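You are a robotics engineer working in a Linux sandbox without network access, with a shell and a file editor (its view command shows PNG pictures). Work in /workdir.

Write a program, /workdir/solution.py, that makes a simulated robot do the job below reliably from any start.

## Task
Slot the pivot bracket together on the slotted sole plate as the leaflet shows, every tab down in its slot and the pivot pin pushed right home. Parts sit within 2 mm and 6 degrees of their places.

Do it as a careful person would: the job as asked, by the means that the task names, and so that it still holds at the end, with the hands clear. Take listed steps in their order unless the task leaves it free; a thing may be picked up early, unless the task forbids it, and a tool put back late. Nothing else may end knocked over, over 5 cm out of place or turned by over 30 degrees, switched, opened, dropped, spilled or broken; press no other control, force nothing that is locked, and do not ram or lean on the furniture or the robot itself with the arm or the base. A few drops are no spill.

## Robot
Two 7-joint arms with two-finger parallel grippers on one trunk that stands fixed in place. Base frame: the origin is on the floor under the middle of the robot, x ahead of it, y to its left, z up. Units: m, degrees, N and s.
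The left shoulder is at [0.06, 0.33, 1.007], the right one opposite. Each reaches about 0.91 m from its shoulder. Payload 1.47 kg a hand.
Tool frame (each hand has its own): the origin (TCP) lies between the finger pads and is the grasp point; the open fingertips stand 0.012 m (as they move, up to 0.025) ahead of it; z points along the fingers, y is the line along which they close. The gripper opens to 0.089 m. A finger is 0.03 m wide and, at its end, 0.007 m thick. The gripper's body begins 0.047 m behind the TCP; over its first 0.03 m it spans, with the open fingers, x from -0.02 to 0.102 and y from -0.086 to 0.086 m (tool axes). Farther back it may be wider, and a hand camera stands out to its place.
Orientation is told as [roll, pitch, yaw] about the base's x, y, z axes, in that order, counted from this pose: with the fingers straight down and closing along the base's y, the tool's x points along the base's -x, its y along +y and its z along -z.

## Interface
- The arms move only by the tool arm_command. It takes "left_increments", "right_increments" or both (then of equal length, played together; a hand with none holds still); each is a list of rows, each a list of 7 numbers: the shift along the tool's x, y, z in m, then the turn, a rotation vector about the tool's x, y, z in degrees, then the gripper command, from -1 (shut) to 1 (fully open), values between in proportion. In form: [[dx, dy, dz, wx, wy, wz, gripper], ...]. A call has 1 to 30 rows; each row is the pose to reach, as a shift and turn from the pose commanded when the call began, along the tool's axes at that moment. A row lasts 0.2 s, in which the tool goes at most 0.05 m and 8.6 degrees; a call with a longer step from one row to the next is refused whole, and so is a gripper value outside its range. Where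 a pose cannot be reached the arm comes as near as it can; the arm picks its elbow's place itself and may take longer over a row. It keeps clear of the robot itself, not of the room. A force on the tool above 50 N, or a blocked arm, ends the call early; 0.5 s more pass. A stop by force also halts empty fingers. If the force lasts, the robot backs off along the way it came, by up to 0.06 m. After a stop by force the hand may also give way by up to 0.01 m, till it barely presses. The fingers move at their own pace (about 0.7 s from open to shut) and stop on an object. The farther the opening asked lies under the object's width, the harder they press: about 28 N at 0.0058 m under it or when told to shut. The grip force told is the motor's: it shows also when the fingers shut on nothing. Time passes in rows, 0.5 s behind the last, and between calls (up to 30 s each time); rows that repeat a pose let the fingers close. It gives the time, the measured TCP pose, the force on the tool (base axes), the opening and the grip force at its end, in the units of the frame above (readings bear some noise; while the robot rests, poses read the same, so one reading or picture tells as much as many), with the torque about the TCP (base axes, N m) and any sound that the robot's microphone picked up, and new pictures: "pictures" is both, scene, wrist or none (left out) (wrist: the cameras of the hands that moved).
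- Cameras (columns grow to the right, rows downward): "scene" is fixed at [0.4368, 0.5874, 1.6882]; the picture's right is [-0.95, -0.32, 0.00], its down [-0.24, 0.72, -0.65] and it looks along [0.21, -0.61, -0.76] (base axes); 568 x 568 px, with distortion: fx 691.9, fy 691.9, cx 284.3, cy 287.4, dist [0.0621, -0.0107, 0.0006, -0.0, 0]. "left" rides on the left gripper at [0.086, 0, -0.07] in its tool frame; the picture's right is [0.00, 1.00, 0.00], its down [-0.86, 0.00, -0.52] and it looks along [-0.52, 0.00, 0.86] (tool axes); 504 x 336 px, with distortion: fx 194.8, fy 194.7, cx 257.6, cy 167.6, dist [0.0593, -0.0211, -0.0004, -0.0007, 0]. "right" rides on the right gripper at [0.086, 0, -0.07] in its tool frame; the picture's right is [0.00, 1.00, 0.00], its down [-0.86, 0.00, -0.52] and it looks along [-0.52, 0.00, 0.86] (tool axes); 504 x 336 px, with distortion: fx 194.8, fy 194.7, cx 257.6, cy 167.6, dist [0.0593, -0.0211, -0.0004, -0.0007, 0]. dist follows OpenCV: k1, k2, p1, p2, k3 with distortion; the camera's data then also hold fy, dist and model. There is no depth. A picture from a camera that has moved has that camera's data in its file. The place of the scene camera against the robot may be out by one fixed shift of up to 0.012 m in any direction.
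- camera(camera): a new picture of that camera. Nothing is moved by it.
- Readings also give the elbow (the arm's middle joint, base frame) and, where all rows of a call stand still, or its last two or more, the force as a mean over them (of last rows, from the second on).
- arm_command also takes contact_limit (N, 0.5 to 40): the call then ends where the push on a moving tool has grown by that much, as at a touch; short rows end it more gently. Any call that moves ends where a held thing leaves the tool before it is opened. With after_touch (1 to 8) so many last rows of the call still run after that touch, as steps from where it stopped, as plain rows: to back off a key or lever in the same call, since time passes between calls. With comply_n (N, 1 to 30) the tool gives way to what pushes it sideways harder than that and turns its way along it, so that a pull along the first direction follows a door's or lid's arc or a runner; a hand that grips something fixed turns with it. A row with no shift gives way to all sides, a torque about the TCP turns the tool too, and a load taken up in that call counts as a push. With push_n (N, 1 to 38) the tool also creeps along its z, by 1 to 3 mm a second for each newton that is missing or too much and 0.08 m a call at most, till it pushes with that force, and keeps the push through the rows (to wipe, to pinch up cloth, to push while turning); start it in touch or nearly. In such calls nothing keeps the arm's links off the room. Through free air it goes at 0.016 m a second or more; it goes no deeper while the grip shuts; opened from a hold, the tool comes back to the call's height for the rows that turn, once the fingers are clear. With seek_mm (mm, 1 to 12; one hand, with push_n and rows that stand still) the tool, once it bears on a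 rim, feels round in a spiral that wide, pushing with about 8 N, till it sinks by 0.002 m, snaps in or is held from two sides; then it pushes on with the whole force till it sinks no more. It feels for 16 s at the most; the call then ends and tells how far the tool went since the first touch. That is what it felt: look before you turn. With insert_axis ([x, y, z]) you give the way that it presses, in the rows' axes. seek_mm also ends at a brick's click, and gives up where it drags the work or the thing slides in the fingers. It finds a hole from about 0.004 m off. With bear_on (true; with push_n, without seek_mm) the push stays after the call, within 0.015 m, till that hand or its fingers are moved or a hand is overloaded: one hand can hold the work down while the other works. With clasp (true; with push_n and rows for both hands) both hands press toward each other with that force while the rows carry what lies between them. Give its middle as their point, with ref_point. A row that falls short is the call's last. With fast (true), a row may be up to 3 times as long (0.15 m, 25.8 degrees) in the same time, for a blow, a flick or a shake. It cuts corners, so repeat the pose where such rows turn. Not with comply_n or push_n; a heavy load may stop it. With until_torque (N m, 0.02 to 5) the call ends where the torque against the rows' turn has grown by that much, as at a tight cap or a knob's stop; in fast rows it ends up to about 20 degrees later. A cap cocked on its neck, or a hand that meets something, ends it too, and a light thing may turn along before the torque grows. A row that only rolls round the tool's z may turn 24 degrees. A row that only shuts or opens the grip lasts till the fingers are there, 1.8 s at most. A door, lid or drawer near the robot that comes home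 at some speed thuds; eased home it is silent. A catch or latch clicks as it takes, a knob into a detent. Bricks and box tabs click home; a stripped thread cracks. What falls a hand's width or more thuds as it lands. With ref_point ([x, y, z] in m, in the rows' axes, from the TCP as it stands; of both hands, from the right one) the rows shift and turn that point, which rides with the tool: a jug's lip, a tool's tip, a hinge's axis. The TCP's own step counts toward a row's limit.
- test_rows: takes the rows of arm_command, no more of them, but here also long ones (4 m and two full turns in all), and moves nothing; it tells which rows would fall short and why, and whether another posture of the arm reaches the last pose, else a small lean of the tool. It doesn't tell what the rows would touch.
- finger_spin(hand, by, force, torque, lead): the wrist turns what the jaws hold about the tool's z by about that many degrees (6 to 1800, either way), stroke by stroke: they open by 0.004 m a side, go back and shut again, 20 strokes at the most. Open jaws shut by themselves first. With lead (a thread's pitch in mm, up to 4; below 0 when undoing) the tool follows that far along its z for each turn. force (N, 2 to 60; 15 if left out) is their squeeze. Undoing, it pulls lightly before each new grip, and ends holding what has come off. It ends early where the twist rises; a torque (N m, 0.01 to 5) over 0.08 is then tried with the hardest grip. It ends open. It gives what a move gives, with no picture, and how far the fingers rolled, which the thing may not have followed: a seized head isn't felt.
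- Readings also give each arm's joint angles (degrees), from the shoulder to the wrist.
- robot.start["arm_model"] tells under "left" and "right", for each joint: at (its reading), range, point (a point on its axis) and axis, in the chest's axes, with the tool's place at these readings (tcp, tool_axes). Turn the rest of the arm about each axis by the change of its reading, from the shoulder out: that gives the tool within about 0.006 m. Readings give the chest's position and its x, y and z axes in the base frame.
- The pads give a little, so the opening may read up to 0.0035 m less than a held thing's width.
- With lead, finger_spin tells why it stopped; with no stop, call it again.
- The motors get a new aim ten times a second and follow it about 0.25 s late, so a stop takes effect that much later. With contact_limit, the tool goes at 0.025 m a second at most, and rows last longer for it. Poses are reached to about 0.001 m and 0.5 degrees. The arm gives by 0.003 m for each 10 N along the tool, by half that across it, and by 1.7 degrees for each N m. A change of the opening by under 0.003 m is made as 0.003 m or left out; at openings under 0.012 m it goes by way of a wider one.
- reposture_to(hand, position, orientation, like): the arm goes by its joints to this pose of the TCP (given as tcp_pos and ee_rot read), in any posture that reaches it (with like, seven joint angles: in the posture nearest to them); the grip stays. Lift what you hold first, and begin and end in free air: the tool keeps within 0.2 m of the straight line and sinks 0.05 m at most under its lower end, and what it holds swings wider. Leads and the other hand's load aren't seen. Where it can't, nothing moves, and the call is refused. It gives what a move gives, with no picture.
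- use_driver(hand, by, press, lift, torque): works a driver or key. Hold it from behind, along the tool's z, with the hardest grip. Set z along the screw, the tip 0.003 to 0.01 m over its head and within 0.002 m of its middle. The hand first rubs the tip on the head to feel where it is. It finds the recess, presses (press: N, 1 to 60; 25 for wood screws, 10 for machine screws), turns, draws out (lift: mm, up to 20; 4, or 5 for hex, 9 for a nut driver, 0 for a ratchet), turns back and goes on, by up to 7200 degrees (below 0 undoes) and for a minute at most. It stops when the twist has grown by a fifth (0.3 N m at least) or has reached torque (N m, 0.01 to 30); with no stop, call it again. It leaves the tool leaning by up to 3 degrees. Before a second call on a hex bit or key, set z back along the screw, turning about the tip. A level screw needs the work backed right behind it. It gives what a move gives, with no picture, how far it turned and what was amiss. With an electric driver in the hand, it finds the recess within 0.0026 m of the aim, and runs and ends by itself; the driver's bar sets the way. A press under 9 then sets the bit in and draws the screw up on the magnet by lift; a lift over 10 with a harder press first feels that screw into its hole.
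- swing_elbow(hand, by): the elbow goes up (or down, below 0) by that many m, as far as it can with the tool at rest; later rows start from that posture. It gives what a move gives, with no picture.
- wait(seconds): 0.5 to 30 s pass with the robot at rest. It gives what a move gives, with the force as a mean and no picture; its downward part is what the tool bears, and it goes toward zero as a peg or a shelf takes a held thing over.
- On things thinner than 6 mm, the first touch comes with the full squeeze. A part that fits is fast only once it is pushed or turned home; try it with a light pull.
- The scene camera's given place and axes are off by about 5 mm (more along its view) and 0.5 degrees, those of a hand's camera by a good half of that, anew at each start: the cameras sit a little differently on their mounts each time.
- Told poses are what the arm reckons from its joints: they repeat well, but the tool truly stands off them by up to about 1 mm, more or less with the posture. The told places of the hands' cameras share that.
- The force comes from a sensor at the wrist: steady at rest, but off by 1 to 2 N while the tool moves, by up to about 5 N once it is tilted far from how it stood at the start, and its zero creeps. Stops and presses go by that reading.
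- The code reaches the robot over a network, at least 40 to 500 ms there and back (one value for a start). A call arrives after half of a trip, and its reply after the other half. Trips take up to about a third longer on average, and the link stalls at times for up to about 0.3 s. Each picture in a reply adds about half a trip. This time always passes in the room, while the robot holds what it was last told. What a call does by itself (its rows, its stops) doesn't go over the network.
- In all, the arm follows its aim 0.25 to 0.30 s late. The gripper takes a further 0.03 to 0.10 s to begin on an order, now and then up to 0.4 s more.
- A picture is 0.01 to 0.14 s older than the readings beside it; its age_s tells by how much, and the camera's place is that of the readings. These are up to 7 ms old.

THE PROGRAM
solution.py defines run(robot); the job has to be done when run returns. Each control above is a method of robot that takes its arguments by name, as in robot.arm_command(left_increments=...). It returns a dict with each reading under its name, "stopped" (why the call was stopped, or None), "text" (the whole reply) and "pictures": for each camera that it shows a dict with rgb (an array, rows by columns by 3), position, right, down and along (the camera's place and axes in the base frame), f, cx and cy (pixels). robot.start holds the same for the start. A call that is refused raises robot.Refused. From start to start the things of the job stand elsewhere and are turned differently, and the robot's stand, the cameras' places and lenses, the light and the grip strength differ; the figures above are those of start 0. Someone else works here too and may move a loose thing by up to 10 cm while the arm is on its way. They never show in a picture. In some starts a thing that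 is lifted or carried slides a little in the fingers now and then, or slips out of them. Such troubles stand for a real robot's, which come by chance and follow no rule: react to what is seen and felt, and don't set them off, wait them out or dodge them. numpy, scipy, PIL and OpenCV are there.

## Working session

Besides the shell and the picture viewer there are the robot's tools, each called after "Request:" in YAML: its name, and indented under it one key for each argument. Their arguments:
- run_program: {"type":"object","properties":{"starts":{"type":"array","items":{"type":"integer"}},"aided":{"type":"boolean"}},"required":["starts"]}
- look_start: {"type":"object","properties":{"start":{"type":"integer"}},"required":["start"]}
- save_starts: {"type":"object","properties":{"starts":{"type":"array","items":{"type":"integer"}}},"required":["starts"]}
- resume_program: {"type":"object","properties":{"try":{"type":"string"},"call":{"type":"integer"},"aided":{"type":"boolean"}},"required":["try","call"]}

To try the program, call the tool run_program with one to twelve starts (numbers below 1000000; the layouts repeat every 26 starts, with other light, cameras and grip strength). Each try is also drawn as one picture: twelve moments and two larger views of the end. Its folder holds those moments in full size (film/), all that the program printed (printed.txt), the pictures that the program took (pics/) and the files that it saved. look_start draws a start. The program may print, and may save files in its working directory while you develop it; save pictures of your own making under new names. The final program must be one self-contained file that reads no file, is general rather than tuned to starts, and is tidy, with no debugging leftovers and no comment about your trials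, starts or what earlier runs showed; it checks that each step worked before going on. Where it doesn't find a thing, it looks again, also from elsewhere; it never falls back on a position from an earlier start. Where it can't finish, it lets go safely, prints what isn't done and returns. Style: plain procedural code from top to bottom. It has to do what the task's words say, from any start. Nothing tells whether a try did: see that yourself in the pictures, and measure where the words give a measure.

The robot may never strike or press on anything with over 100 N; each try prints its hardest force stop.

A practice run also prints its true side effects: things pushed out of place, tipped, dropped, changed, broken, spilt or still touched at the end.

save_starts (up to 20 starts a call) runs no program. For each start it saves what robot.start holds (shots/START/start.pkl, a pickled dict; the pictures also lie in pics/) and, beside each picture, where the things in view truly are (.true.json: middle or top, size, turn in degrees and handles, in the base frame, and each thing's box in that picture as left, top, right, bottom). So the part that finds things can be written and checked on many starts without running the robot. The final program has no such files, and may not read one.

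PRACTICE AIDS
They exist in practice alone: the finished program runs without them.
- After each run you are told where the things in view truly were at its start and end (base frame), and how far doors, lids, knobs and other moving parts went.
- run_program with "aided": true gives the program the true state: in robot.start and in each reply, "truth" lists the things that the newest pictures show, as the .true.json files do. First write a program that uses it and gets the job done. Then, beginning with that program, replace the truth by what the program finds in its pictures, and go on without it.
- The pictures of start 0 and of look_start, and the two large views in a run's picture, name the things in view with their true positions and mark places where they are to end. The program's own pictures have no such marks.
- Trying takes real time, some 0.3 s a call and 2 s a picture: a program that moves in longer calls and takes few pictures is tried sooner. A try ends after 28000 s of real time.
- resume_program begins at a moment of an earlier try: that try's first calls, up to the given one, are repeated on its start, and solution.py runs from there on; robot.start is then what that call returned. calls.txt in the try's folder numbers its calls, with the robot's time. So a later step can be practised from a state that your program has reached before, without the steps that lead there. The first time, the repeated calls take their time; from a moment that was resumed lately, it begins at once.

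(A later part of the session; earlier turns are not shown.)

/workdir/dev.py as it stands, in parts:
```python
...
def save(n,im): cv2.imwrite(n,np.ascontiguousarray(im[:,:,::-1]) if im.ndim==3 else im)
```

```bash
cd /workdir; cat > xlib.py <<'E'
import numpy as np, cv2, pickle
from scipy.spatial.transform import Rotation as Rot
R0=np.diag([-1.,1.,-1.])
S={}
def rpy(r,p,y): return Rot.from_euler('xyz',[r,p,y],degrees=True).as_matrix()@R0
def begin(robot):
    S['robot']=robot; S['last']=robot.start; S['grip']={'left':1.,'right':1.}; S['log']=[]
def pose(h):
    r=S['last']; return np.array(r[h+'_tcp_pos']),rpy(*r[h+'_ee_rot'])
def rows_to(h,p,R,g,step=0.04,ang=7.):
    p0,Ra=pose(h); d=Ra.T@(np.array(p)-p0); w=Rot.from_matrix(Ra.T@R).as_rotvec(degrees=True)
    n=int(max(1,np.ceil(np.linalg.norm(d)/step),np.ceil(np.linalg.norm(w)/ang)))
    return [list(d*k/n)+list(w*k/n)+[g] for k in range(1,n+1)]
def move(h,p,R,g=None,step=0.04,ang=7.,**kw):
    if g is not None: S['grip'][h]=g
    while True:
        rows=rows_to(h,p,R,S['grip'][h],step,ang)
        S['last']=r=S['robot'].arm_command(**{h+'_increments':rows[:30]},**kw)
        if len(rows)<=30 or r['stopped']: break
    q,Q=pose(h)
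    print('move',h,np.round(p,4),'err mm',np.round((q-p)*1e3,1),'deg',np.round(Rot.from_matrix(Q@R.T).as_rotvec(degrees=True),1),'F',r[h+'_force'],'w',r[h+'_gripper_width'],r['stopped'],r[h+'_joint angles'],'t',r['t'])
    return r
def snap(cam,tag):
    r=S['robot'].camera(camera=cam); p=dict(r['pictures'][cam]); p['tag']=tag
    if cam!='scene': p['tcp']=pose(cam)
    p['truth']=r.get('truth')
    S['log'].append(p); pickle.dump(S['log'],open('pics.pkl','wb')); return p
CAM=np.array([0.086,0,-0.07])
E
cat xlib.py > solution.py; cat >> solution.py <<'E'
def run(robot):
    begin(robot)
    print(robot.camera(camera='scene')['text'])
    a=np.array([0.8326,0.0938,0.742]); b=np.array([0.8815,-0.3285,0.742]); up=np.array([1.0315,-0.3111,1.0038])-b
    n=np.cross(b-a,up); n/=np.linalg.norm(n)
    move('left',[0.35,0.35,1.05],rpy(0,0,0))
    R=rpy(0,-29,6.6)
    move('right',[0.6,-0.3,1.05],R)
    print(robot.test_rows(right_increments=rows_to('right',[0.95,-0.1,0.9],R,1)))
    for v in (0.78,0.5,0.22):
        for u in ((0.83,0.5,0.17) if v!=0.5 else (0.17,0.5,0.83)):
            c=a+(b-a)*u+up*v+n*0.145
            move('right',c-R@CAM,R); snap('right',(u,v))
    move('right',[0.6,-0.3,1.05],R)
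E
```

```text
(no output)
```

Request:
run_program:
  starts: [1]
  aided: true

```text
start 1: the program ran to its end; ended at 20 s after 23 calls; force stops 0; side effects: none; picture: runs/004_start1/film.png
truly, at the start (base frame, m): slotted sole plate middle [0.687, -0.093, 0.743], turned 93.0 degrees; long rib middle [0.71, 0.145, 0.771], turned -90.0 degrees; sloped cross rib middle [0.61, 0.145, 0.769], turned -90.0 degrees; round-topped cheek plate middle [0.765, -0.297, 0.799], turned -90.0 degrees; long rib middle [0.76, 0.145, 0.771], turned -90.0 degrees; sloped cross rib middle [0.66, 0.145, 0.769], turned -90.0 degrees; round-topped cheek plate middle [0.765, -0.383, 0.799], turned -90.0 degrees; narrow deck plate middle [0.67, -0.34, 0.765], turned -90.0 degrees; threaded weld boss middle [0.797, 0.06, 0.75], turned 103.0 degrees; threaded weld boss middle [0.58, -0.076, 0.75], turned 3.0 degrees; threaded weld boss middle [0.544, 0.038, 0.75], turned 19.0 degrees; threaded weld boss middle [0.832, -0.441, 0.75], turned 148.0 degrees; pivot pin middle [0.584, -0.34, 0.764], turned 0.0 degrees; blue stop pin middle [0.587, 0.354, 0.768], turned -90.0 degrees; blue stop pin middle [0.643, 0.354, 0.768], turned -90.0 degrees
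truly, at the end (base frame, m): slotted sole plate middle [0.687, -0.093, 0.743], turned 93.0 degrees; long rib middle [0.71, 0.145, 0.771], turned -90.0 degrees; sloped cross rib middle [0.61, 0.145, 0.769], turned -90.0 degrees; round-topped cheek plate middle [0.765, -0.297, 0.799], turned -90.0 degrees; long rib middle [0.76, 0.145, 0.771], turned -90.0 degrees; sloped cross rib middle [0.66, 0.145, 0.769], turned -90.0 degrees; round-topped cheek plate middle [0.765, -0.383, 0.799], turned -90.0 degrees; narrow deck plate middle [0.67, -0.34, 0.765], turned -90.0 degrees; threaded weld boss middle [0.797, 0.06, 0.75], turned 103.0 degrees; threaded weld boss middle [0.58, -0.076, 0.75], turned 3.0 degrees; threaded weld boss middle [0.544, 0.038, 0.75], turned 19.0 degrees; threaded weld boss middle [0.832, -0.441, 0.75], turned 148.0 degrees; pivot pin middle [0.584, -0.34, 0.764], turned 0.0 degrees; blue stop pin middle [0.587, 0.354, 0.768], turned -90.0 degrees; blue stop pin middle [0.587, 0.41, 0.768], turned -90.0 degrees; blue stop pin middle [0.587, 0.466, 0.768], turned -90.0 degrees
': 0, 'foot_top_z': [0.74, 0.76]}, {'name': 'threaded weld boss', 'centre': [0.832, -0.441, 0.75], 'size': [0.024, 0.024, 0.02], 'yaw': 148.0, 'tilt': 0, 'foot_top_z': [0.74, 0.76]}, {'name': 'pivot pin', 'centre': [0.584, -0.34, 0.764], 'size': [0.024, 0.024, 0.092], 'yaw': 0.0, 'tilt': 90, 'foot_top_z': [0.751, 0.777]}, {'name': 'blue stop pin', 'centre': [0.587, 0.354, 0.768], 'size': [0.024, 0.024, 0.047], 'yaw': -90.0, 'tilt': 0, 'foot_top_z': [0.745, 0.792]}, {'name': 'blue stop pin', 'centre': [0.587, 0.41, 0.768], 'size': [0.024, 0.024, 0.047], 'yaw': -90.0, 'tilt': 0, 'foot_top_z': [0.745, 0.792]}, {'name': 'blue stop pin', 'centre': [0.587, 0.466, 0.768], 'size':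 [0.024, 0.024, 0.047], 'yaw': -90.0, 'tilt': 0, 'foot_top_z': [0.745, 0.792]}], 'pictures': {}}
move right [ 0.9738 -0.245   0.9991] err mm [-108.9  -16.7   14.5] deg [ 0.1 -0.2  0. ] F [0.1, 0.4, -0.2] w 0.0888 None [-167.7, -67.5, 131.6, 20.3, 49.4, 69.6, 169.9] t 6.7
move right [ 0.9577 -0.1057  0.9991] err mm [ -92.6 -154.1   15.3] deg [ 0.1 -0.4  0.1] F [0.0, 0.2, 0.1] w 0.0888 None [-167.6, -67.5, 131.5, 20.2, 49.5, 69.6, 170.0] t 7.7
move right [0.9416 0.0337 0.9991] err mm [ -76.7 -291.    14.5] deg [ 0.1 -0.4 -0.4] F [0.0, 0.3, 0.3] w 0.0888 None [-168.3, -67.9, 134.0, 18.6, 46.6, 69.6, 171.7] t 8.8
move right [0.8996 0.0288 0.9258] err mm [ -33.4 -259.1   79.9] deg [ 0.3 -0.7 -0.1] F [0.2, 0.1, -0.4] w 0.0888 None [-165.1, -67.6, 134.7, 21.3, 45.2, 67.3, 172.8] t 10.0
move right [ 0.9157 -0.1106  0.9258] err mm [ -49.3 -116.3   76.8] deg [ 0.3 -0.7 -0.1] F [0.0, 0.0, -0.1] w 0.0888 None [-164.7, -67.7, 135.0, 21.7, 44.8, 66.9, 173.0] t 11.1
move right [ 0.9318 -0.2499  0.9258] err mm [-64.3  22.5  74.8] deg [ 0.3 -0.8 -0.1] F [0.0, 0.1, 0.0] w 0.0888 None [-164.8, -67.9, 135.3, 21.8, 44.6, 66.5, 173.0] t 12.0
move right [ 0.8898 -0.2548  0.8525] err mm [-0.7 -0.2 -1.3] deg [-0.   0.2 -0.1] F [0.3, -0.3, -0.9] w 0.0888 None [-165.8, -79.3, 136.5, 25.6, 49.1, 53.6, 167.8] t 13.7
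move right [ 0.8737 -0.1154  0.8525] err mm [  3.  -46.6   0.7] deg [ 0.  -0.3  0.2] F [-0.2, 0.6, 0.1] w 0.0888 None [-158.8, -81.1, 130.9, 23.1, 50.4, 54.4, 176.4] t 15.1
move right [0.8576 0.0239 0.8525] err mm [  16.3 -172.7    0.7] deg [ 0.  -0.4  0.2] F [0.1, 0.1, -0.1] w 0.0888 None [-156.7, -82.1, 123.4, 23.4, 57.8, 55.4, 176.5] t 16.4
move right [ 0.6  -0.3   1.05] err mm [-0.6  0.1 -0.5] deg [ 0.  -0.3  0.1] F [-0.1, 0.1, -0.2] w 0.0888 None [-83.1, -36.8, 71.1, 119.4, 54.5, 53.1, 139.7] t 20.0
```

```bash
cd /workdir; ls runs/004_start1 runs/004_start1/pics | head -50; head -c 1500 runs/004_start1/printed.txt; grep -o "^{.\{0,900\}" runs/004_start1/printed.txt | head -3;  python3 - <<'E'
from dev import *
L=pickle.load(open('runs/004_start1/pics.pkl','rb'))
ims=[L[i]['rgb'][::-1,::-1] for i in (0,3,6,8)]
im=np.vstack([np.hstack(ims[:2]),np.hstack(ims[2:])])
save('v/m.png',cv2.resize(im,None,fx=1.8,fy=1.8,interpolation=cv2.INTER_CUBIC))
E
```

```text
runs/004_start1:
calls.txt
film
film.png
pics
pics.pkl
printed.txt
solution.py

runs/004_start1/pics:
000_left.json
000_left.png
000_right.json
000_right.png
000_scene.json
000_scene.png
001_scene.json
001_scene.png
007_right.json
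007_right.png
009_right.json
009_right.png
011_right.json
011_right.png
013_right.json
013_right.png
015_right.json
015_right.png
018_right.json
018_right.png
020_right.json
020_right.png
022_right.json
022_right.png
024_right.json
024_right.png
taken
move left [0.35 0.35 1.05] err mm [-1.3  0.5 -0.3] deg [-0.2 -0.1 -0. ] F [-0.1, 0.1, -0.6] w 0.0888 None [19.2, -39.7, -16.7, 135.9, -10.5, 82.6, -172.5] t 2.5
move right [ 0.6  -0.3   1.05] err mm [0.  0.1 1.2] deg [-0.3  0.2  0.1] F [-0.2, 0.1, 0.2] w 0.0888 None [-69.5, -20.8, 65.7, 121.0, 33.7, 42.5, 152.7] t 4.2
{'stopped': None, 'text': 'right hand would fall short: row 9, 10, 11 (row 9: joint 7 at its end (1 is at the shoulder); short by 0.028 m and 0.0 degrees; no clear posture reaches the last pose from here)', 'right hand would fall short': 'row 9, 10, 11 (row 9: joint 7 at its end (1 is at the shoulder); short by 0.028 m and 0.0 degrees; no clear posture reaches the last pose from here)', 'truth': [{'name': 'slotted sole plate', 'centre': [0.687, -0.093, 0.743], 'size': [0.22, 0.14, 0.006], 'yaw': 93.0, 'tilt': 0, 'foot_top_z': [0.74, 0.746]}, {'name': 'long rib', 'centre': [0.71, 0.145, 0.771], 'size': [0.16, 0.005, 0.05], 'yaw': -90.0, 'tilt': 0, 'foot_top_z': [0.746, 0.796]}, {'name': 'sloped cross rib', 'centre': [0.61, 0.145, 0.769], 'size': [0.116, 0.005, 0.045], 'yaw': -90.0, 'tilt': 0, 'foot_top_z': [0.746, 0.791]}, {'name': 'round-topped cheek plate', 'centre': [0.765, -0.297, 0.799], 'size': [0.052, 0.005, 0.106], 'yaw': -90.0, 'tilt': 0, 'foot_top_z': [0.746, 0.852]}, {'name': 'long rib', 'centre': [0.76, 0.145, 0.771], 'size': [0.16, 0.005, 0.05], 'yaw': -90.0, 'tilt': 0, 'foot_top_z': [0.746, 0.796]}, {'name': 'sloped cross rib', 'centre': [0.66{'stopped': None, 'text': 'right hand would fall short: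 row 9, 10, 11 (row 9: joint 7 at its end (1 is at the shoulder); short by 0.028 m and 0.0 degrees; no clear posture reaches the last pose from here)', 'right hand would fall short': 'row 9, 10, 11 (row 9: joint 7 at its end (1 is at the shoulder); short by 0.028 m and 0.0 degrees; no clear posture reaches the last pose from here)', 'truth': [{'name': 'slotted sole plate', 'centre': [0.687, -0.093, 0.743], 'size': [0.22, 0.14, 0.006], 'yaw': 93.0, 'tilt': 0, 'foot_top_z': [0.74, 0.746]}, {'name': 'long rib', 'centre': [0.71, 0.145, 0.771], 'size': [0.16, 0.005, 0.05], 'yaw': -90.0, 'tilt': 0, 'foot_top_z': [0.746, 0.796]}, {'name': 'sloped cross rib', 'centre': [0.61, 0.145, 0.769], 'size': [0.116, 0.005, 0.045], 'yaw': -90.0, 'tilt': 0, 'foot_top_z': [0.746, 0.791]}, {'name': 'round-topped cheek plate', 'centre': [0.765, -0.297, 0.79
```

View /workdir/v/m.png

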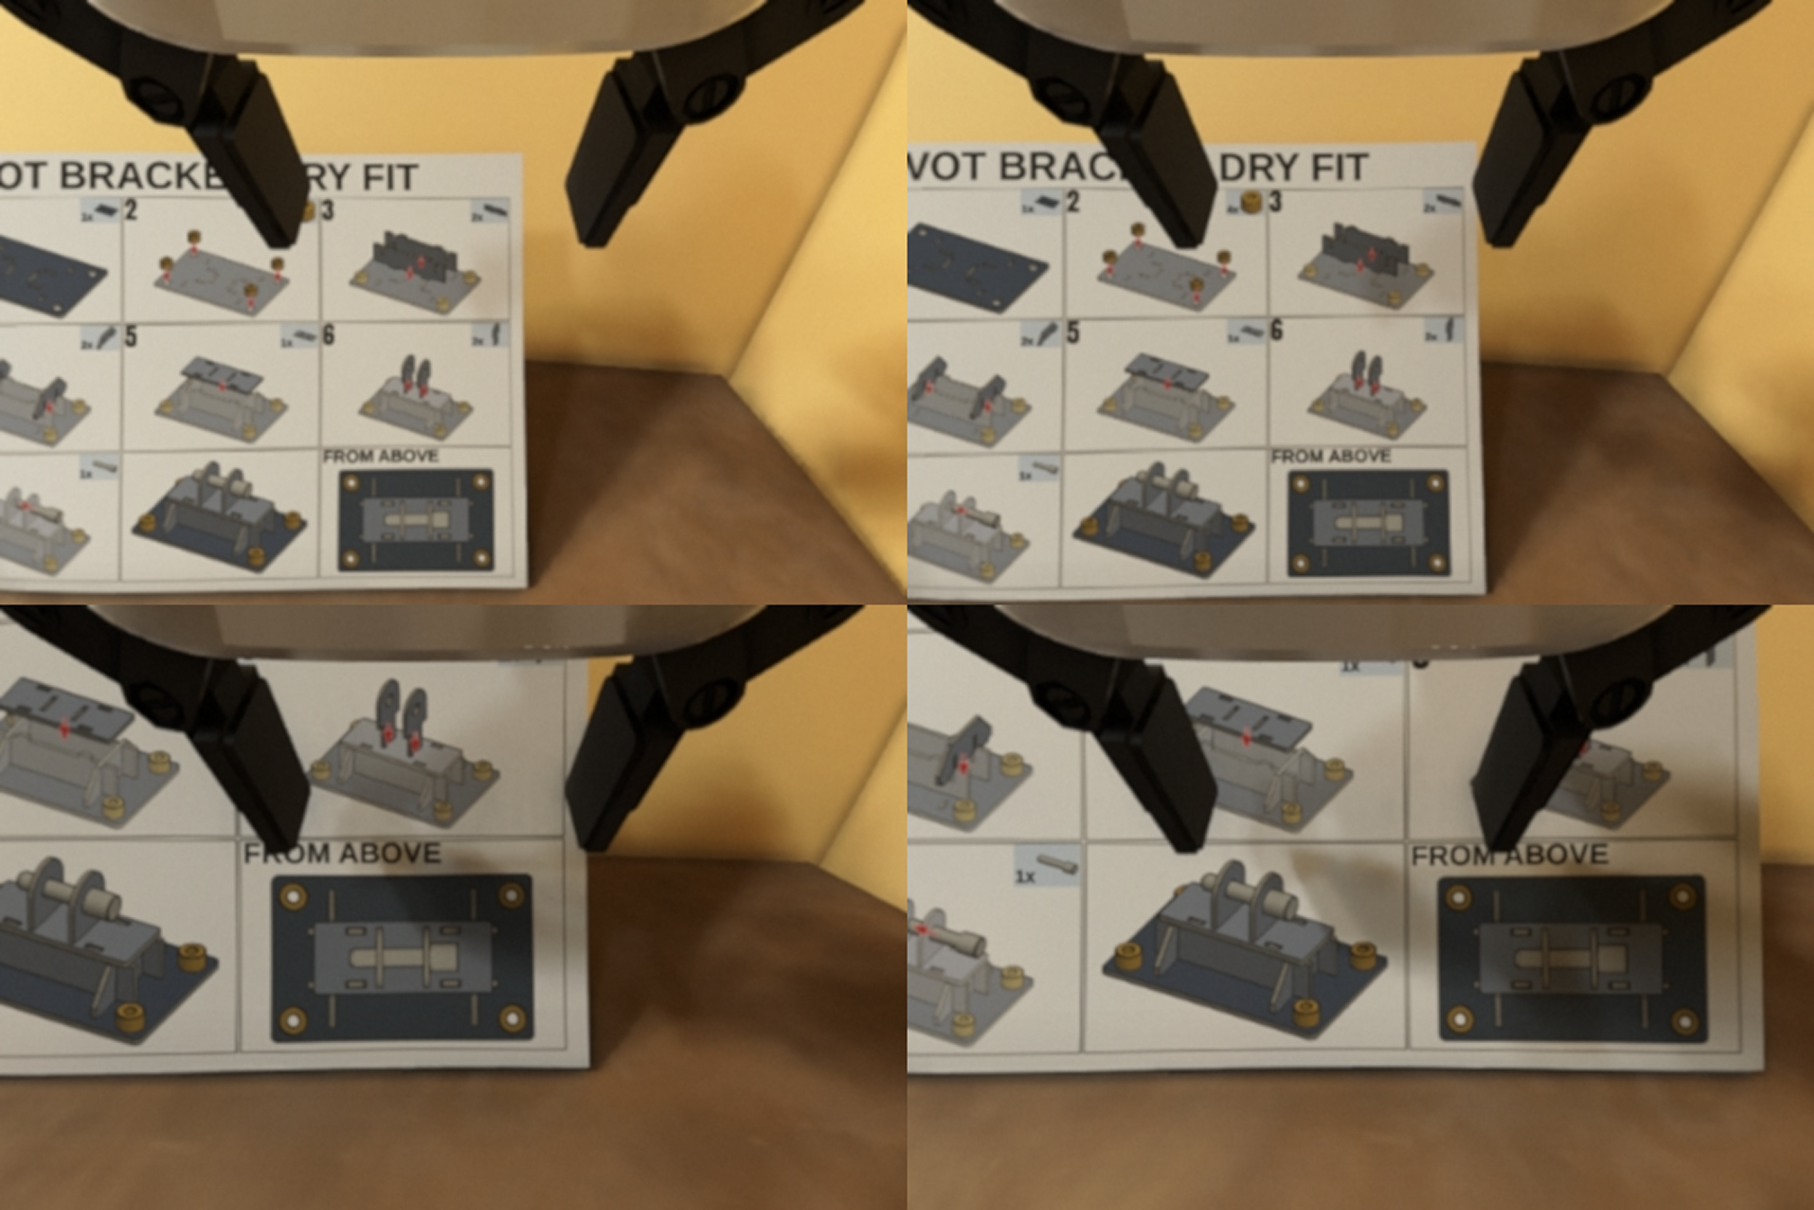

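```bash
cd /workdir; python3 - <<'E'
from dev import *
np.set_printoptions(precision=4,suppress=True,linewidth=150)
from scipy.spatial.transform import Rotation as Rot
for s in range(26):
    st=pickle.load(open(f'shots/{s}/start.pkl','rb'))
    o=[]
    for h in ('left','right'):
        g=cv2.cvtColor(st['pictures'][h]['rgb'],cv2.COLOR_RGB2GRAY).astype(float)
        a=cv2.GaussianBlur(g,(0,0),0.7); b=cv2.GaussianBlur(g,(0,0),2.0)
        gm=lambda x: np.percentile(np.hypot(cv2.Sobel(x,6,1,0),cv2.Sobel(x,6,0,1)),99.5)
        noise=np.median(np.abs(g-cv2.GaussianBlur(g,(0,0),1.0)))
        p=st['pictures'][h]; R=Rot.from_euler('xyz',st[h+'_ee_rot'],degrees=True).as_matrix()@np.diag([-1,1,-1])
        o.append('%.2f n%.1f m%3d'%(gm(a)/gm(b),noise,g.mean())+str((R.T@(p['position']-st[h+'_tcp_pos'])*1000).round(1))+str(p['dist'][:2])+' %.1f %.1f'%(p['cx'],p['cy']))
    print(s,*o)
# zero pose of the arms
for s in (0,1,2):
  st=pickle.load(open(f'shots/{s}/start.pkl','rb'))
  for h in ('left','right'):
    m=st['arm_model'][h]; P=np.array(m['point']); A=np.array(m['axis']); t=np.array(m['tcp']); T=np.array(m['tool_axes'])
    for i in range(7):
        R=Rot.from_rotvec(A[i]/np.linalg.norm(A[i])*-m['at'][i],degrees=True).as_matrix()
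        P[i+1:]=(P[i+1:]-P[i])@R.T+P[i]; A[i+1:]=A[i+1:]@R.T; t=R@(t-P[i])+P[i]; T=T@R.T
    if s<1 or h=='right': print(h,P.round(4).tolist(),A.round(3).tolist(),t,T.round(3).tolist())
E
```

```text
0 1.65 n1.4 m120[ 85.7   0.4 -70.3][ 0.0593 -0.0211] 257.6 167.6 1.77 n1.2 m139[ 87.3  -0.8 -69.8][ 0.0593 -0.0211] 257.6 167.6
1 1.63 n1.0 m103[ 86.4   0.9 -70.2][ 0.0593 -0.0211] 257.6 167.6 1.58 n0.6 m119[ 86.4  -1.2 -69.9][ 0.0593 -0.0211] 257.6 167.6
2 1.97 n1.0 m 96[ 87.3   0.  -70.2][ 0.0593 -0.0211] 257.6 167.6 1.77 n1.4 m119[ 84.9   0.2 -69.9][ 0.0593 -0.0211] 257.6 167.6
3 1.89 n1.2 m123[ 86.8  -0.5 -70.2][ 0.0593 -0.0211] 257.6 167.6 1.85 n0.6 m108[ 85.5   0.9 -70.1][ 0.0593 -0.0211] 257.6 167.6
4 2.07 n1.2 m111[ 86.7   0.4 -70.5][ 0.0593 -0.0211] 257.6 167.6 1.86 n1.2 m132[ 85.6  -0.6 -69.9][ 0.0593 -0.0211] 257.6 167.6
5 1.83 n1.2 m125[ 86.5  -0.4 -70.3][ 0.0593 -0.0211] 257.6 167.6 1.92 n1.1 m125[ 85.6   0.9 -70. ][ 0.0593 -0.0211] 257.6 167.6
6 1.83 n1.3 m109[ 87.   -0.1 -70.2][ 0.0593 -0.0211] 257.6 167.6 1.83 n1.0 m132[ 85.   -0.6 -70.1][ 0.0593 -0.0211] 257.6 167.6
7 1.91 n1.6 m109[ 87.   -0.3 -69.9][ 0.0593 -0.0211] 257.6 167.6 1.89 n0.8 m124[ 84.9   0.1 -69.8][ 0.0593 -0.0211] 257.6 167.6
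8 1.74 n1.2 m113[ 86.    0.4 -70. ][ 0.0593 -0.0211] 257.6 167.6 1.53 n0.5 m121[ 87.   -0.8 -70. ][ 0.0593 -0.0211] 257.6 167.6
9 1.85 n0.9 m116[ 86.9  -0.4 -70.4][ 0.0593 -0.0211] 257.6 167.6 1.90 n0.7 m120[ 84.9   0.5 -69.7][ 0.0593 -0.0211] 257.6 167.6
10 2.00 n1.3 m120[ 85.8   0.5 -70.2][ 0.0593 -0.0211] 257.6 167.6 1.77 n0.6 m102[ 87.   -1.2 -69.9][ 0.0593 -0.0211] 257.6 167.6
11 1.65 n0.7 m106[ 86.6  -0.8 -70.1][ 0.0593 -0.0211] 257.6 167.6 1.76 n0.6 m136[ 85.6   1.  -69.8][ 0.0593 -0.0211] 257.6 167.6
12 1.76 n1.2 m113[ 86.8  -0.1 -70.2][ 0.0593 -0.0211] 257.6 167.6 1.81 n0.6 m126[ 85.2  -0.  -69.9][ 0.0593 -0.0211] 257.6 167.6
13 1.85 n1.2 m117[ 86.5   0.5 -70.3][ 0.0593 -0.0211] 257.6 167.6 1.79 n0.9 m111[ 85.8  -1.4 -70.1][ 0.0593 -0.0211] 257.6 167.6
14 1.75 n1.2 m110[ 86.7   0.2 -70.1][ 0.0593 -0.0211] 257.6 167.6 1.96 n0.7 m103[ 85.7  -0.7 -70.2][ 0.0593 -0.0211] 257.6 167.6
15 2.01 n1.7 m129[ 86.7  -0.3 -70.1][ 0.0593 -0.0211] 257.6 167.6 1.84 n1.1 m127[ 85.4   0.4 -69.9][ 0.0593 -0.0211] 257.6 167.6
16 1.77 n1.4 m108[ 86.7  -0.4 -70.2][ 0.0593 -0.0211] 257.6 167.6 1.61 n1.1 m106[ 85.2   0.6 -70.1][ 0.0593 -0.0211] 257.6 167.6
17 1.89 n0.8 m107[ 86.3  -1.  -69.9][ 0.0593 -0.0211] 257.6 167.6 1.88 n0.6 m112[ 86.    1.1 -69.9][ 0.0593 -0.0211] 257.6 167.6
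18 2.05 n1.2 m119[ 85.7   0.3 -70.4][ 0.0593 -0.0211] 257.6 167.6 1.83 n0.6 m114[ 87.2  -0.2 -69.8][ 0.0593 -0.0211] 257.6 167.6
19 1.92 n0.8 m121[ 86.1   0.6 -70.3][ 0.0593 -0.0211] 257.6 167.6 1.77 n0.9 m127[ 86.7  -0.8 -69.9][ 0.0593 -0.0211] 257.6 167.6
20 2.08 n1.1 m108[ 85.6  -0.4 -70.4][ 0.0593 -0.0211] 257.6 167.6 1.88 n1.4 m107[ 86.9   0.7 -70.1][ 0.0593 -0.0211] 257.6 167.6
21 1.75 n0.7 m112[ 85.9  -0.5 -70. ][ 0.0593 -0.0211] 257.6 167.6 1.61 n0.8 m112[ 86.9   1.1 -70. ][ 0.0593 -0.0211] 257.6 167.6
22 1.88 n1.2 m117[ 86.6  -0.4 -70.4][ 0.0593 -0.0211] 257.6 167.6 1.82 n1.0 m130[ 85.1   0.4 -70.2][ 0.0593 -0.0211] 257.6 167.6
23 1.73 n0.7 m104[ 86.6  -0.9 -70.1][ 0.0593 -0.0211] 257.6 167.6 1.72 n0.6 m115[ 86.2   1.3 -69.9][ 0.0593 -0.0211] 257.6 167.6
24 1.94 n1.4 m 85[ 85.6   0.7 -70.3][ 0.0593 -0.0211] 257.6 167.6 1.76 n0.5 m104[ 87.1  -0.6 -70.1][ 0.0593 -0.0211] 257.6 167.6
25 1.94 n0.9 m119[ 85.9  -0.7 -70.4][ 0.0593 -0.0211] 257.6 167.6 1.88 n0.6 m114[ 86.6   1.1 -70. ][ 0.0593 -0.0211] 257.6 167.6
left [[0.06, 0.33, 0.0], [0.06, 0.33, 0.0], [0.0599, 0.33, 0.293], [0.1124, 0.33, 0.293], [0.035, 0.33, 0.6356], [0.035, 0.33, 0.6356], [-0.041, 0.33, 0.7326]] [[0.0, 0.0, -1.0], [-0.0, 1.0, 0.0], [0.0, -0.0, -1.0], [0.0, 1.0, 0.0], [0.0, 0.0, -1.0], [0.0, 1.0, 0.0], [-0.0, 0.0, -1.0]] [-0.041   0.3299  0.8824] [[-1.0, 0.0, 0.0], [-0.0, -1.0, -0.0], [0.0, -0.0, 1.0]]
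right [[0.06, -0.33, 0.0], [0.06, -0.33, 0.0], [0.06, -0.33, 0.293], [0.1125, -0.3299, 0.293], [0.0351, -0.33, 0.6356], [0.0351, -0.33, 0.6356], [-0.0408, -0.33, 0.7327]] [[0.0, 0.0, 1.0], [-0.0, 1.0, 0.0], [0.0, 0.0, 1.0], [-0.0, 1.0, -0.0], [0.0, 0.0, 1.0], [-0.0, 1.0, 0.0], [0.0, -0.0, 1.0]] [-0.0408 -0.3301  0.8825] [[-1.0, -0.0, 0.0], [0.0, -1.0, -0.0], [0.0, -0.0, 1.0]]
right [[0.06, -0.33, 0.0], [0.06, -0.33, 0.0], [0.06, -0.33, 0.293], [0.1125, -0.3299, 0.293], [0.035, -0.33, 0.6355], [0.035, -0.33, 0.6355], [-0.0411, -0.3299, 0.7324]] [[0.0, 0.0, 1.0], [-0.0, 1.0, 0.0], [-0.0, 0.0, 1.0], [0.0, 1.0, -0.0], [-0.0, 0.0, 1.0], [0.0, 1.0, -0.0], [-0.0, 0.0, 1.0]] [-0.0411 -0.33    0.8822] [[-1.0, 0.0, -0.0], [-0.0, -1.0, 0.0], [-0.0, 0.0, 1.0]]
right [[0.06, -0.33, 0.0], [0.06, -0.33, 0.0], [0.06, -0.33, 0.293], [0.1125, -0.33, 0.293], [0.0351, -0.33, 0.6355], [0.0351, -0.33, 0.6355], [-0.041, -0.3299, 0.7325]] [[0.0, 0.0, 1.0], [0.0, 1.0, 0.0], [0.0, 0.0, 1.0], [0.0, 1.0, 0.0], [0.0, -0.0, 1.0], [0.0, 1.0, -0.0], [-0.0, -0.0, 1.0]] [-0.041  -0.3299  0.8823] [[-1.0, 0.0, -0.0], [-0.0, -1.0, -0.0], [-0.0, -0.0, 1.0]]
```

```bash
cd /workdir; cat >> xlib.py <<'E'
def unit(v): v=np.array(v,float); return v/np.linalg.norm(v)
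def look(h,target,along,down,dist,tag,**kw):
    "camera at dist from target, looking along `along`, tool fingers toward `down`"
    a=unit(along); d=unit(np.array(down)-a*(a@np.array(down))); r=np.cross(d,a)
    C=np.array([[0,1,0],[-0.8556,0,-0.5176],[-0.5176,0,0.8556]])
    R=np.array([r,d,a]).T@C; u,_,vt=np.linalg.svd(R); R=u@vt
    p=np.array(target)-a*dist-R@CAM
    move(h,p,R,**kw); return snap(h,tag)
def repo(h,p,R,like=None):
    e=Rot.from_matrix(R@R0.T).as_euler('xyz',degrees=True)
    kw={} if like is None else {'like':list(like)}
    S['last']=r=S['robot'].reposture_to(hand=h,position=[float(x) for x in p],orientation=[float(x) for x in e],**kw)
    print('repo',h,np.round(p,3),r[h+'_tcp_pos'],r[h+'_ee_rot'],r[h+'_joint angles'],r['t'])
def grip(h,w,n=5,**kw):
    g=float(np.clip(2*w/0.089-1,-1,1)); S['grip'][h]=g
    S['last']=r=S['robot'].arm_command(**{h+'_increments':[[0,0,0,0,0,0,g]]*n},**kw)
    print('grip',h,w,r[h+'_gripper_width'],r[h+'_gripper_force'],r[h+'_force'],r[h+'_torque'],r[h+'_tcp_pos'],r['t']); return r
def thing(name):
    return [t for t in S['robot'].start['truth'] if name in t['name']]
E
cat xlib.py > solution.py; cat >> solution.py <<'E'
def run(robot):
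    begin(robot)
    h='left'
    c=np.array([0.700,-0.016,0.746])
    repo(h,[0.55,0.15,0.95],rpy(0,0,180))
    for p,yaw in (([0.60,-0.016,0.85],180),([0.62,0.04,0.772],180),([0.62,-0.016,0.772],180),([0.62,-0.07,0.772],180),([0.67,0.0,0.80],180),([0.68,0.02,0.85],90),([0.68,0.06,0.772],90)):
        q=pose(h)[0]; move(h,[q[0],q[1],max(q[2],0.85)],pose(h)[1]); move(h,[p[0],p[1],0.85],rpy(0,0,yaw))
        move(h,p,rpy(0,0,yaw)); snap(h,'plate')
    move(h,[0.62,0.06,0.9],rpy(0,0,90))
    move(h,[0.60,0.195,0.9],rpy(0,0,90)); snap(h,'rack')
    move(h,[0.62,0.25,0.84],rpy(0,0,90)); snap(h,'rack')
    move(h,[0.70,0.25,0.84],rpy(0,0,90)); snap(h,'rack')
    move(h,[0.70,0.195,0.83],rpy(0,0,180)); snap(h,'rack')
    move(h,[0.60,0.195,0.83],rpy(0,0,180)); snap(h,'rack')
    move(h,[0.55,0.3,0.95],rpy(0,0,180))
    h='right'
    repo(h,[0.55,-0.29,0.95],rpy(0,0,180)); snap(h,'r')
    move(h,[0.53,-0.29,0.80],rpy(0,0,180)); snap(h,'r')
    move(h,[0.60,-0.29,0.81],rpy(0,0,180)); snap(h,'r')
    move(h,[0.60,-0.29,0.9],rpy(0,0,180))
    move(h,[0.60,-0.29,0.9],rpy(0,0,-90));
    move(h,[0.62,-0.36,0.81],rpy(0,0,-90)); snap(h,'r')
    move(h,[0.60,-0.29,0.9],rpy(0,0,-90));
    move(h,[0.60,-0.29,0.9],rpy(0,0,-20));
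    move(h,[0.68,-0.29,0.82],rpy(0,-15,-20)); snap(h,'r')
    move(h,[0.55,-0.3,0.95],rpy(0,0,-90))
    for w in (0.089,0.07,0.05,0.03,0.02,0.012,0.0):
        grip(h,w); snap(h,w)
    # touch the table with different openings
    for w in (0.089,0.07,0.05,0.03,0.02,0.012,0.0):
        grip(h,w); move(h,[0.56,-0.45,0.78],rpy(0,0,180)) if w<0.08 else (move(h,[0.56,-0.45,0.9],rpy(0,0,180)),move(h,[0.56,-0.45,0.78],rpy(0,0,180)))
        move(h,[0.56,-0.45,0.74],rpy(0,0,180),step=0.002,contact_limit=3)
        r=robot.wait(seconds=0.5); S['last']=r; print('  rest',r['right_tcp_pos'],r['right_force'])
        if w==0: print(r['text'][:1500]); print([k for k in r])
        move(h,[0.56,-0.45,0.78],rpy(0,0,180))
E
```

```text
(no output)
```

Request:
run_program:
  starts: [18]

```text
start 18: the program ran to its end; ended at 175 s after 106 calls; force stops 0; side effects: none; picture: runs/005_start18/film.png
truly, at the start (base frame, m): slotted sole plate middle [0.7, -0.016, 0.743], turned -91.0 degrees; long rib middle [0.71, 0.195, 0.771], turned -90.0 degrees; sloped cross rib middle [0.61, 0.195, 0.769], turned -90.0 degrees; round-topped cheek plate middle [0.765, -0.247, 0.799], turned -90.0 degrees; long rib middle [0.76, 0.195, 0.771], turned -90.0 degrees; sloped cross rib middle [0.66, 0.195, 0.769], turned -90.0 degrees; round-topped cheek plate middle [0.765, -0.333, 0.799], turned -90.0 degrees; narrow deck plate middle [0.67, -0.29, 0.765], turned -90.0 degrees; threaded weld boss middle [0.558, 0.162, 0.75], turned -43.0 degrees; threaded weld boss middle [0.583, -0.07, 0.75], turned 179.0 degrees; threaded weld boss middle [0.815, -0.166, 0.75], turned 11.0 degrees; threaded weld boss middle [0.817, -0.33, 0.75], turned 44.0 degrees;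 pivot pin middle [0.584, -0.29, 0.764], turned 0.0 degrees; blue stop pin middle [0.587, 0.516, 0.768], turned -90.0 degrees; blue stop pin middle [0.587, 0.46, 0.768], turned -90.0 degrees; orange star knob middle [0.57, 0.585, 0.754], turned 0.0 degrees
truly, at the end (base frame, m): slotted sole plate middle [0.7, -0.016, 0.743], turned -91.0 degrees; long rib middle [0.71, 0.195, 0.771], turned -90.0 degrees; sloped cross rib middle [0.61, 0.195, 0.769], turned -90.0 degrees; round-topped cheek plate middle [0.765, -0.247, 0.799], turned -90.0 degrees; long rib middle [0.76, 0.195, 0.771], turned -90.0 degrees; sloped cross rib middle [0.66, 0.195, 0.769], turned -90.0 degrees; round-topped cheek plate middle [0.765, -0.333, 0.799], turned -90.0 degrees; narrow deck plate middle [0.67, -0.29, 0.765], turned -90.0 degrees; threaded weld boss middle [0.558, 0.162, 0.75], turned -43.0 degrees; threaded weld boss middle [0.583, -0.07, 0.75], turned 179.0 degrees; threaded weld boss middle [0.815, -0.166, 0.75], turned 11.0 degrees; threaded weld boss middle [0.817, -0.33, 0.75], turned 44.0 degrees; pivot pin middle [0.584, -0.29, 0.764], turned 0.0 degrees; blue stop pin middle [0.587, 0.404, 0.768], turned -90.0 degrees; blue stop pin middle [0.643, 0.404, 0.768], turned -90.0 degrees; blue stop pin middle [0.643, 0.46, 0.768], turned -90.0 degrees
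4, 118.1, -1.6, 37.5, -12.6] t 160.8
move right [ 0.56 -0.45  0.74] err mm [ 0.1 -0.5 25.3] deg [0.  0.  0.1] F [-0.1, 0.1, 0.1] w 0.0115 stopped in row 10 (right hand): the force on the tool changed by as much as was asked; the commanded pose now lies on the row's line, as far along as the tool got [-15.8, 26.3, 2.2, 118.3, -1.7, 35.4, -12.5] t 163.6
  rest [0.5602, -0.4505, 0.7654] [-0.2, 0.1, 0.1]
move right [ 0.56 -0.45  0.78] err mm [-0.4 -0.1 -1. ] deg [ 0.  -0.1  0.1] F [-0.2, -0.3, -0.2] w 0.0115 None [-15.8, 24.4, 2.3, 118.4, -1.6, 37.1, -12.5] t 166.1
grip right 0.0 0.0 19.2 [-0.2, 0.1, -0.1] [-0.02, -0.03, 0.0] [0.5601, -0.4498, 0.7798] 168.2
move right [ 0.56 -0.45  0.78] err mm [ 0.1 -0.1 -0.2] deg [-0.3  0.3 -0.3] F [-0.2, -0.1, -0.2] w 0.0 None [-15.3, 24.6, 2.0, 118.0, -2.0, 37.7, -11.6] t 169.3
move right [ 0.56 -0.45  0.74] err mm [-0.2 -0.1 24.4] deg [ 0.   0.  -0.3] F [-0.1, 0.0, -0.1] w 0.0 stopped in row 10 (right hand): the force on the tool changed by as much as was asked; the commanded pose now lies on the row's line, as far along as the tool got [-15.6, 26.4, 2.1, 118.4, -1.7, 35.3, -12.0] t 172.1
  rest [0.5598, -0.4502, 0.7644] [-0.2, -0.2, 0.0]
t: 173.6
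left_tcp_pos: [0.5509, 0.2999, 0.9494]
left_ee_rot: [0.0, -0.3, 179.9]
left_force: [0.3, 0.4, 0.0]
left_mean force: [0.23, 0.46, 0.01]
left_torque: [-0.07, 0.03, 0.01]
left_gripper_width: 0.0887
left_gripper_force: 0.0
left_joint angles: [-9.4, 5.5, 13.4, 113.4, -1.4, 61.5, 4.4]
left_elbow: [0.14, 0.3311, 1.294]
right_tcp_pos: [0.5598, -0.4502, 0.7644]
right_ee_rot: [0.0, 0.0, 179.7]
right_force: [-0.2, -0.2, 0.0]
right_mean force: [-0.18, -0.02, 0.06]
right_torque: [0.03, -0.03, 0.0]
right_gripper_width: 0.0
right_gripper_force: 19.1
right_joint angles: [-15.6, 26.4, 2.1, 118.4, -1.7, 35.2, -12.0]
right_elbow: [0.231, -0.3761, 1.2461]
chest position: [-0.0, 0.0001, 1.0069]
chest axes: [[1.0, 0.0, 0.0], [0.0, 1.0, 0.0], [0.0, 0.0, 1.0]]
['stopped', 'text', 't', 'left_tcp_pos', 'left_ee_rot', 'left_force', 'left_mean force', 'left_torque', 'left_gripper_width', 'left_gripper_force', 'left_joint angles', 'left_elbow', 'right_tcp_pos', 'right_ee_rot', 'right_force', 'right_mean force', 'right_torque', 'right_gripper_width', 'right_gripper_force', 'right_joint angles', 'right_elbow', 'chest position', 'chest axes', 'pictures']
move right [ 0.56 -0.45  0.78] err mm [-0.6  0.2 -0.5] deg [0.  0.  0.2] F [-0.5, -0.3, -0.4] w 0.0 None [-15.7, 24.4, 2.3, 118.4, -1.6, 37.2, -12.5] t 174.6
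```

```bash
cd /workdir; cut -c1-170 runs/005_start18/printed.txt | head -32; grep -A1 -E "^grip|0.74\]" runs/005_start18/printed.txt | grep -E "^grip|rest" | tail -14;  python3 - <<'E'
from dev import *
L=pickle.load(open('runs/005_start18/pics.pkl','rb'))
print(len(L))
ims=[L[i]['rgb'] for i in (0,1,2,3,4,6,7,8,9,10,11,12)]
save('v/m.png',np.vstack([np.hstack(ims[i:i+3]) for i in (0,3,6,9)]))
E
```

```text
repo left [0.55 0.15 0.95] [0.5502, 0.1496, 0.9499] [-0.1, 0.1, 179.8] [0.4, 11.5, 21.5, 106.5, -4.8, 62.8, 23.5] 3.4
move left [0.5502 0.1496 0.9499] err mm [0.  0.5 0.2] deg [0.  0.  0.1] F [-0.1, 0.2, 0.1] w 0.0887 None [0.3, 11.4, 21.4, 106.6, -4.8, 62.8, 23.5] t 4.6
move left [ 0.6   -0.016  0.85 ] err mm [0.4 0.3 0.2] deg [ 0.1 -0.1  0. ] F [-0.2, 0.5, 0.2] w 0.0887 None [20.2, 41.5, 17.6, 78.9, -13.4, 61.7, 40.0] t 6.7
move left [ 0.6   -0.016  0.85 ] err mm [-0.4 -0.5 -0.1] deg [-0.2  0.3  0. ] F [0.0, 0.1, 0.0] w 0.0887 None [19.9, 41.5, 17.9, 78.9, -13.0, 61.7, 39.7] t 7.8
move left [ 0.5996 -0.0165  0.85  ] err mm [-0.1 -0.1  0.1] deg [0. 0. 0.] F [-0.1, 0.1, 0.1] w 0.0887 None [19.9, 41.5, 17.9, 78.9, -13.0, 61.7, 39.7] t 9.6
move left [0.62 0.04 0.85] err mm [ 0.1 -0.4  0.2] deg [ 0.  -0.1  0.3] F [-0.3, 0.5, 0.1] w 0.0887 None [14.9, 39.0, 16.9, 83.0, -12.4, 59.8, 34.8] t 11.7
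move left [0.62  0.04  0.772] err mm [ 0.1 -0.1 -0.6] deg [-0.  -0.2 -0.3] F [0.3, 0.4, 0.6] w 0.0887 None [15.8, 45.5, 15.2, 85.5, -14.1, 50.7, 35.3] t 13.1
move left [0.6201 0.0399 0.85  ] err mm [ 0.3  1.1 -0.5] deg [0.  0.  0.1] F [0.1, 0.0, 0.2] w 0.0887 None [15.2, 38.8, 16.3, 83.3, -11.9, 59.4, 33.9] t 15.8
move left [ 0.62  -0.016  0.85 ] err mm [-0.3 -0.1  0.6] deg [ 0.   0.  -0.1] F [-0.1, 0.0, -0.6] w 0.0887 None [21.1, 45.0, 16.1, 72.6, -12.6, 64.1, 38.1] t 17.9
move left [ 0.62  -0.016  0.772] err mm [-0.8 -0.5  0.2] deg [ 0.   0.2 -0.1] F [-0.1, 0.3, -0.2] w 0.0887 None [21.8, 51.2, 14.6, 75.1, -13.7, 55.6, 38.8] t 20.1
move left [ 0.6192 -0.0165  0.85  ] err mm [ 1.   0.4 -0.8] deg [0. 0. 0.] F [0.0, 0.3, -0.1] w 0.0887 None [20.1, 45.7, 17.7, 71.9, -13.9, 64.6, 38.7] t 22.7
move left [ 0.62 -0.07  0.85] err mm [ 0.1 -0.4  1.2] deg [0.  0.1 0. ] F [0.0, 0.1, -0.1] w 0.0887 None [26.6, 53.7, 17.0, 57.3, -14.4, 70.9, 41.7] t 24.8
move left [ 0.62  -0.07   0.772] err mm [-0.5  0.6 -0.4] deg [0.  0.1 0. ] F [-0.1, 0.2, -0.4] w 0.0887 None [26.6, 58.8, 15.7, 61.5, -15.1, 61.7, 42.3] t 26.3
move left [ 0.6195 -0.0694  0.85  ] err mm [-1.1 -0.2 -0.4] deg [ 0.  0. -0.] F [-0.1, 0.4, -0.4] w 0.0887 None [26.9, 53.1, 16.2, 58.5, -13.6, 70.1, 41.5] t 28.1
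move left [0.67 0.   0.85] err mm [0.8 0.2 0.5] deg [-0.1  0.1  0. ] F [-0.1, 0.1, -0.2] w 0.0887 None [20.8, 55.5, 15.2, 54.0, -12.9, 72.1, 33.6] t 29.6
move left [0.67 0.   0.8 ] err mm [ 0.3 -0.3  0.3] deg [ 0.2 -0.4  0. ] F [-0.1, 0.1, 0.2] w 0.0887 None [20.9, 57.8, 14.3, 58.1, -13.7, 65.3, 34.4] t 30.9
move left [ 6.703e-01 -3.000e-04  8.500e-01] err mm [-0.2  0.2 -0.1] deg [ 0.  0. -0.] F [-0.3, 0.5, -0.3] w 0.0887 None [21.2, 54.7, 14.5, 55.2, -12.9, 71.1, 33.8] t 32.
move left [0.68 0.02 0.85] err mm [0.3 0.  0.4] deg [-0.3  0.   0. ] F [0.3, 0.0, 0.1] w 0.0887 None [11.8, 57.6, 30.2, 54.2, -26.0, 73.7, -53.1] t 36.4
move left [0.68 0.02 0.85] err mm [ 0.5  0.5 -0.1] deg [0.2 0.3 0.2] F [0.0, 0.5, -0.1] w 0.0887 None [12.4, 58.3, 29.8, 52.7, -26.0, 74.8, -53.1] t 37.6
move left [0.6805 0.0205 0.85  ] err mm [-0.1 -0.2 -0.3] deg [0. 0. 0.] F [0.0, 0.4, -0.1] w 0.0887 None [12.4, 58.3, 29.8, 52.7, -26.0, 74.8, -53.1] t 39.3
move left [0.68 0.06 0.85] err mm [-0.9  0.   0.3] deg [-0.  -0.2 -0.1] F [0.1, -0.3, 0.4] w 0.0887 None [6.0, 52.2, 30.6, 64.5, -25.5, 69.4, -54.8] t 40.7
move left [0.68  0.06  0.772] err mm [ 0.4 -0.4 -0.2] deg [-0.  -0.1 -0.1] F [-0.1, 0.2, 0.4] w 0.0887 None [6.7, 58.3, 28.2, 66.5, -27.3, 61.4, -53.8] t 42.2
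move left [0.62 0.06 0.9 ] err mm [ 0.3  0.1 -0.1] deg [ 0.1 -0.   0. ] F [0.3, -0.1, -0.2] w 0.0887 None [1.6, 37.4, 33.5, 81.8, -21.3, 67.2, -52.1] t 45.3
move left [0.6   0.195 0.9  ] err mm [-0.6 -0.4 -0.3] deg [0.1 0.1 0.3] F [0.2, 0.0, -0.3] w 0.0887 None [-17.5, 24.1, 36.5, 101.9, -16.5, 59.5, -64.6] t 47.2
move left [0.62 0.25 0.84] err mm [-0.1 -1.   0.5] deg [-0.2  0.  -0.3] F [0.0, 0.1, -0.2] w 0.0887 None [-20.1, 30.4, 32.6, 102.9, -19.8, 52.5, -69.1] t 50.1
move left [0.7  0.25 0.84] err mm [ 0.6  0.6 -0.2] deg [-0.1 -0.1  0.3] F [0.1, 0.3, 0.3] w 0.0887 None [-12.8, 45.3, 28.8, 77.7, -22.5, 62.6, -70.5] t 52.4
move left [0.7   0.195 0.83 ] err mm [ 0.2 -0.7  0.9] deg [ 0.2 -0.2 -0.1] F [0.3, 0.3, 0.3] w 0.0887 None [4.1, 44.8, 11.5, 75.5, -9.5, 60.5, 16.9] t 56.5
move left [0.6   0.195 0.83 ] err mm [-0.9  0.8 -0.4] deg [-0.1  0.1 -0.1] F [0.1, 0.3, -0.1] w 0.0887 None [0.2, 26.4, 15.3, 106.4, -8.9, 48.4, 19.8] t 58.5
move left [0.55 0.3  0.95] err mm [ 0.9  0.1 -0.9] deg [ 0.   0.3 -0.1] F [0.3, 0.3, -0.1] w 0.0887 None [-9.5, 5.5, 13.4, 113.5, -1.4, 61.5, 4.4] t 61.8
repo right [ 0.55 -0.29  0.95] [0.55, -0.29, 0.9501] [0.0, 0.2, 180.0] [-4.3, 5.0, 9.3, 113.9, -0.9, 60.9, 5.4] 65.8
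move right [ 0.53 -0.29  0.8 ] err mm [-0.7  0.1  0.3] deg [ 0.   0.2 -0.1] F [0.1, 0.1, 0.1] w 0.0887 None [-3.4, 15.6, 8.3, 127.8, -3.7, 37.0, 7.7] t 68.1
move right [ 0.6  -0.29  0.81] err mm [ 0.2 -0.5 -0.4] deg [ 0.   0.3 -0.1] F [-0.1, 0.2, 0.0] w 0.0887 None [-2.8, 25.6, 7.5, 110.6, -4.6, 44.4, 7.4] t 70.0
grip right 0.089 0.0887 0.1 [-0.2, 0.0, 0.0] [0.0, -0.04, -0.01] [0.5505, -0.3004, 0.9505] 110.2
  rest [0.5607, -0.4502, 0.7525] [-0.3, -0.3, 0.6]
grip right 0.07 0.0695 0.1 [-0.2, -0.1, -0.2] [0.02, -0.04, -0.01] [0.5602, -0.4497, 0.7796] 124.3
  rest [0.5599, -0.4499, 0.7588] [-0.5, 0.1, 0.4]
grip right 0.05 0.0495 0.0 [0.0, -0.1, 0.0] [0.02, 0.0, -0.01] [0.5599, -0.4496, 0.7796] 133.6
  rest [0.5599, -0.4502, 0.763] [-0.1, 0.0, 0.1]
grip right 0.03 0.0295 0.1 [-0.2, 0.2, -0.1] [-0.03, -0.03, -0.01] [0.56, -0.45, 0.7799] 142.5
  rest [0.5605, -0.4495, 0.7652] [-0.2, -0.1, 0.4]
grip right 0.02 0.0195 0.1 [-0.1, 0.0, -0.3] [0.0, -0.03, -0.01] [0.5595, -0.4507, 0.7795] 151.2
  rest [0.5601, -0.4497, 0.7653] [-0.2, 0.0, 0.1]
grip right 0.012 0.0115 0.1 [-0.1, -0.1, -0.2] [0.01, -0.02, -0.01] [0.5597, -0.4495, 0.7796] 159.6
  rest [0.5602, -0.4505, 0.7654] [-0.2, 0.1, 0.1]
grip right 0.0 0.0 19.2 [-0.2, 0.1, -0.1] [-0.02, -0.03, 0.0] [0.5601, -0.4498, 0.7798] 168.2
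  rest [0.5598, -0.4502, 0.7644] [-0.2, -0.2, 0.0]
24
```

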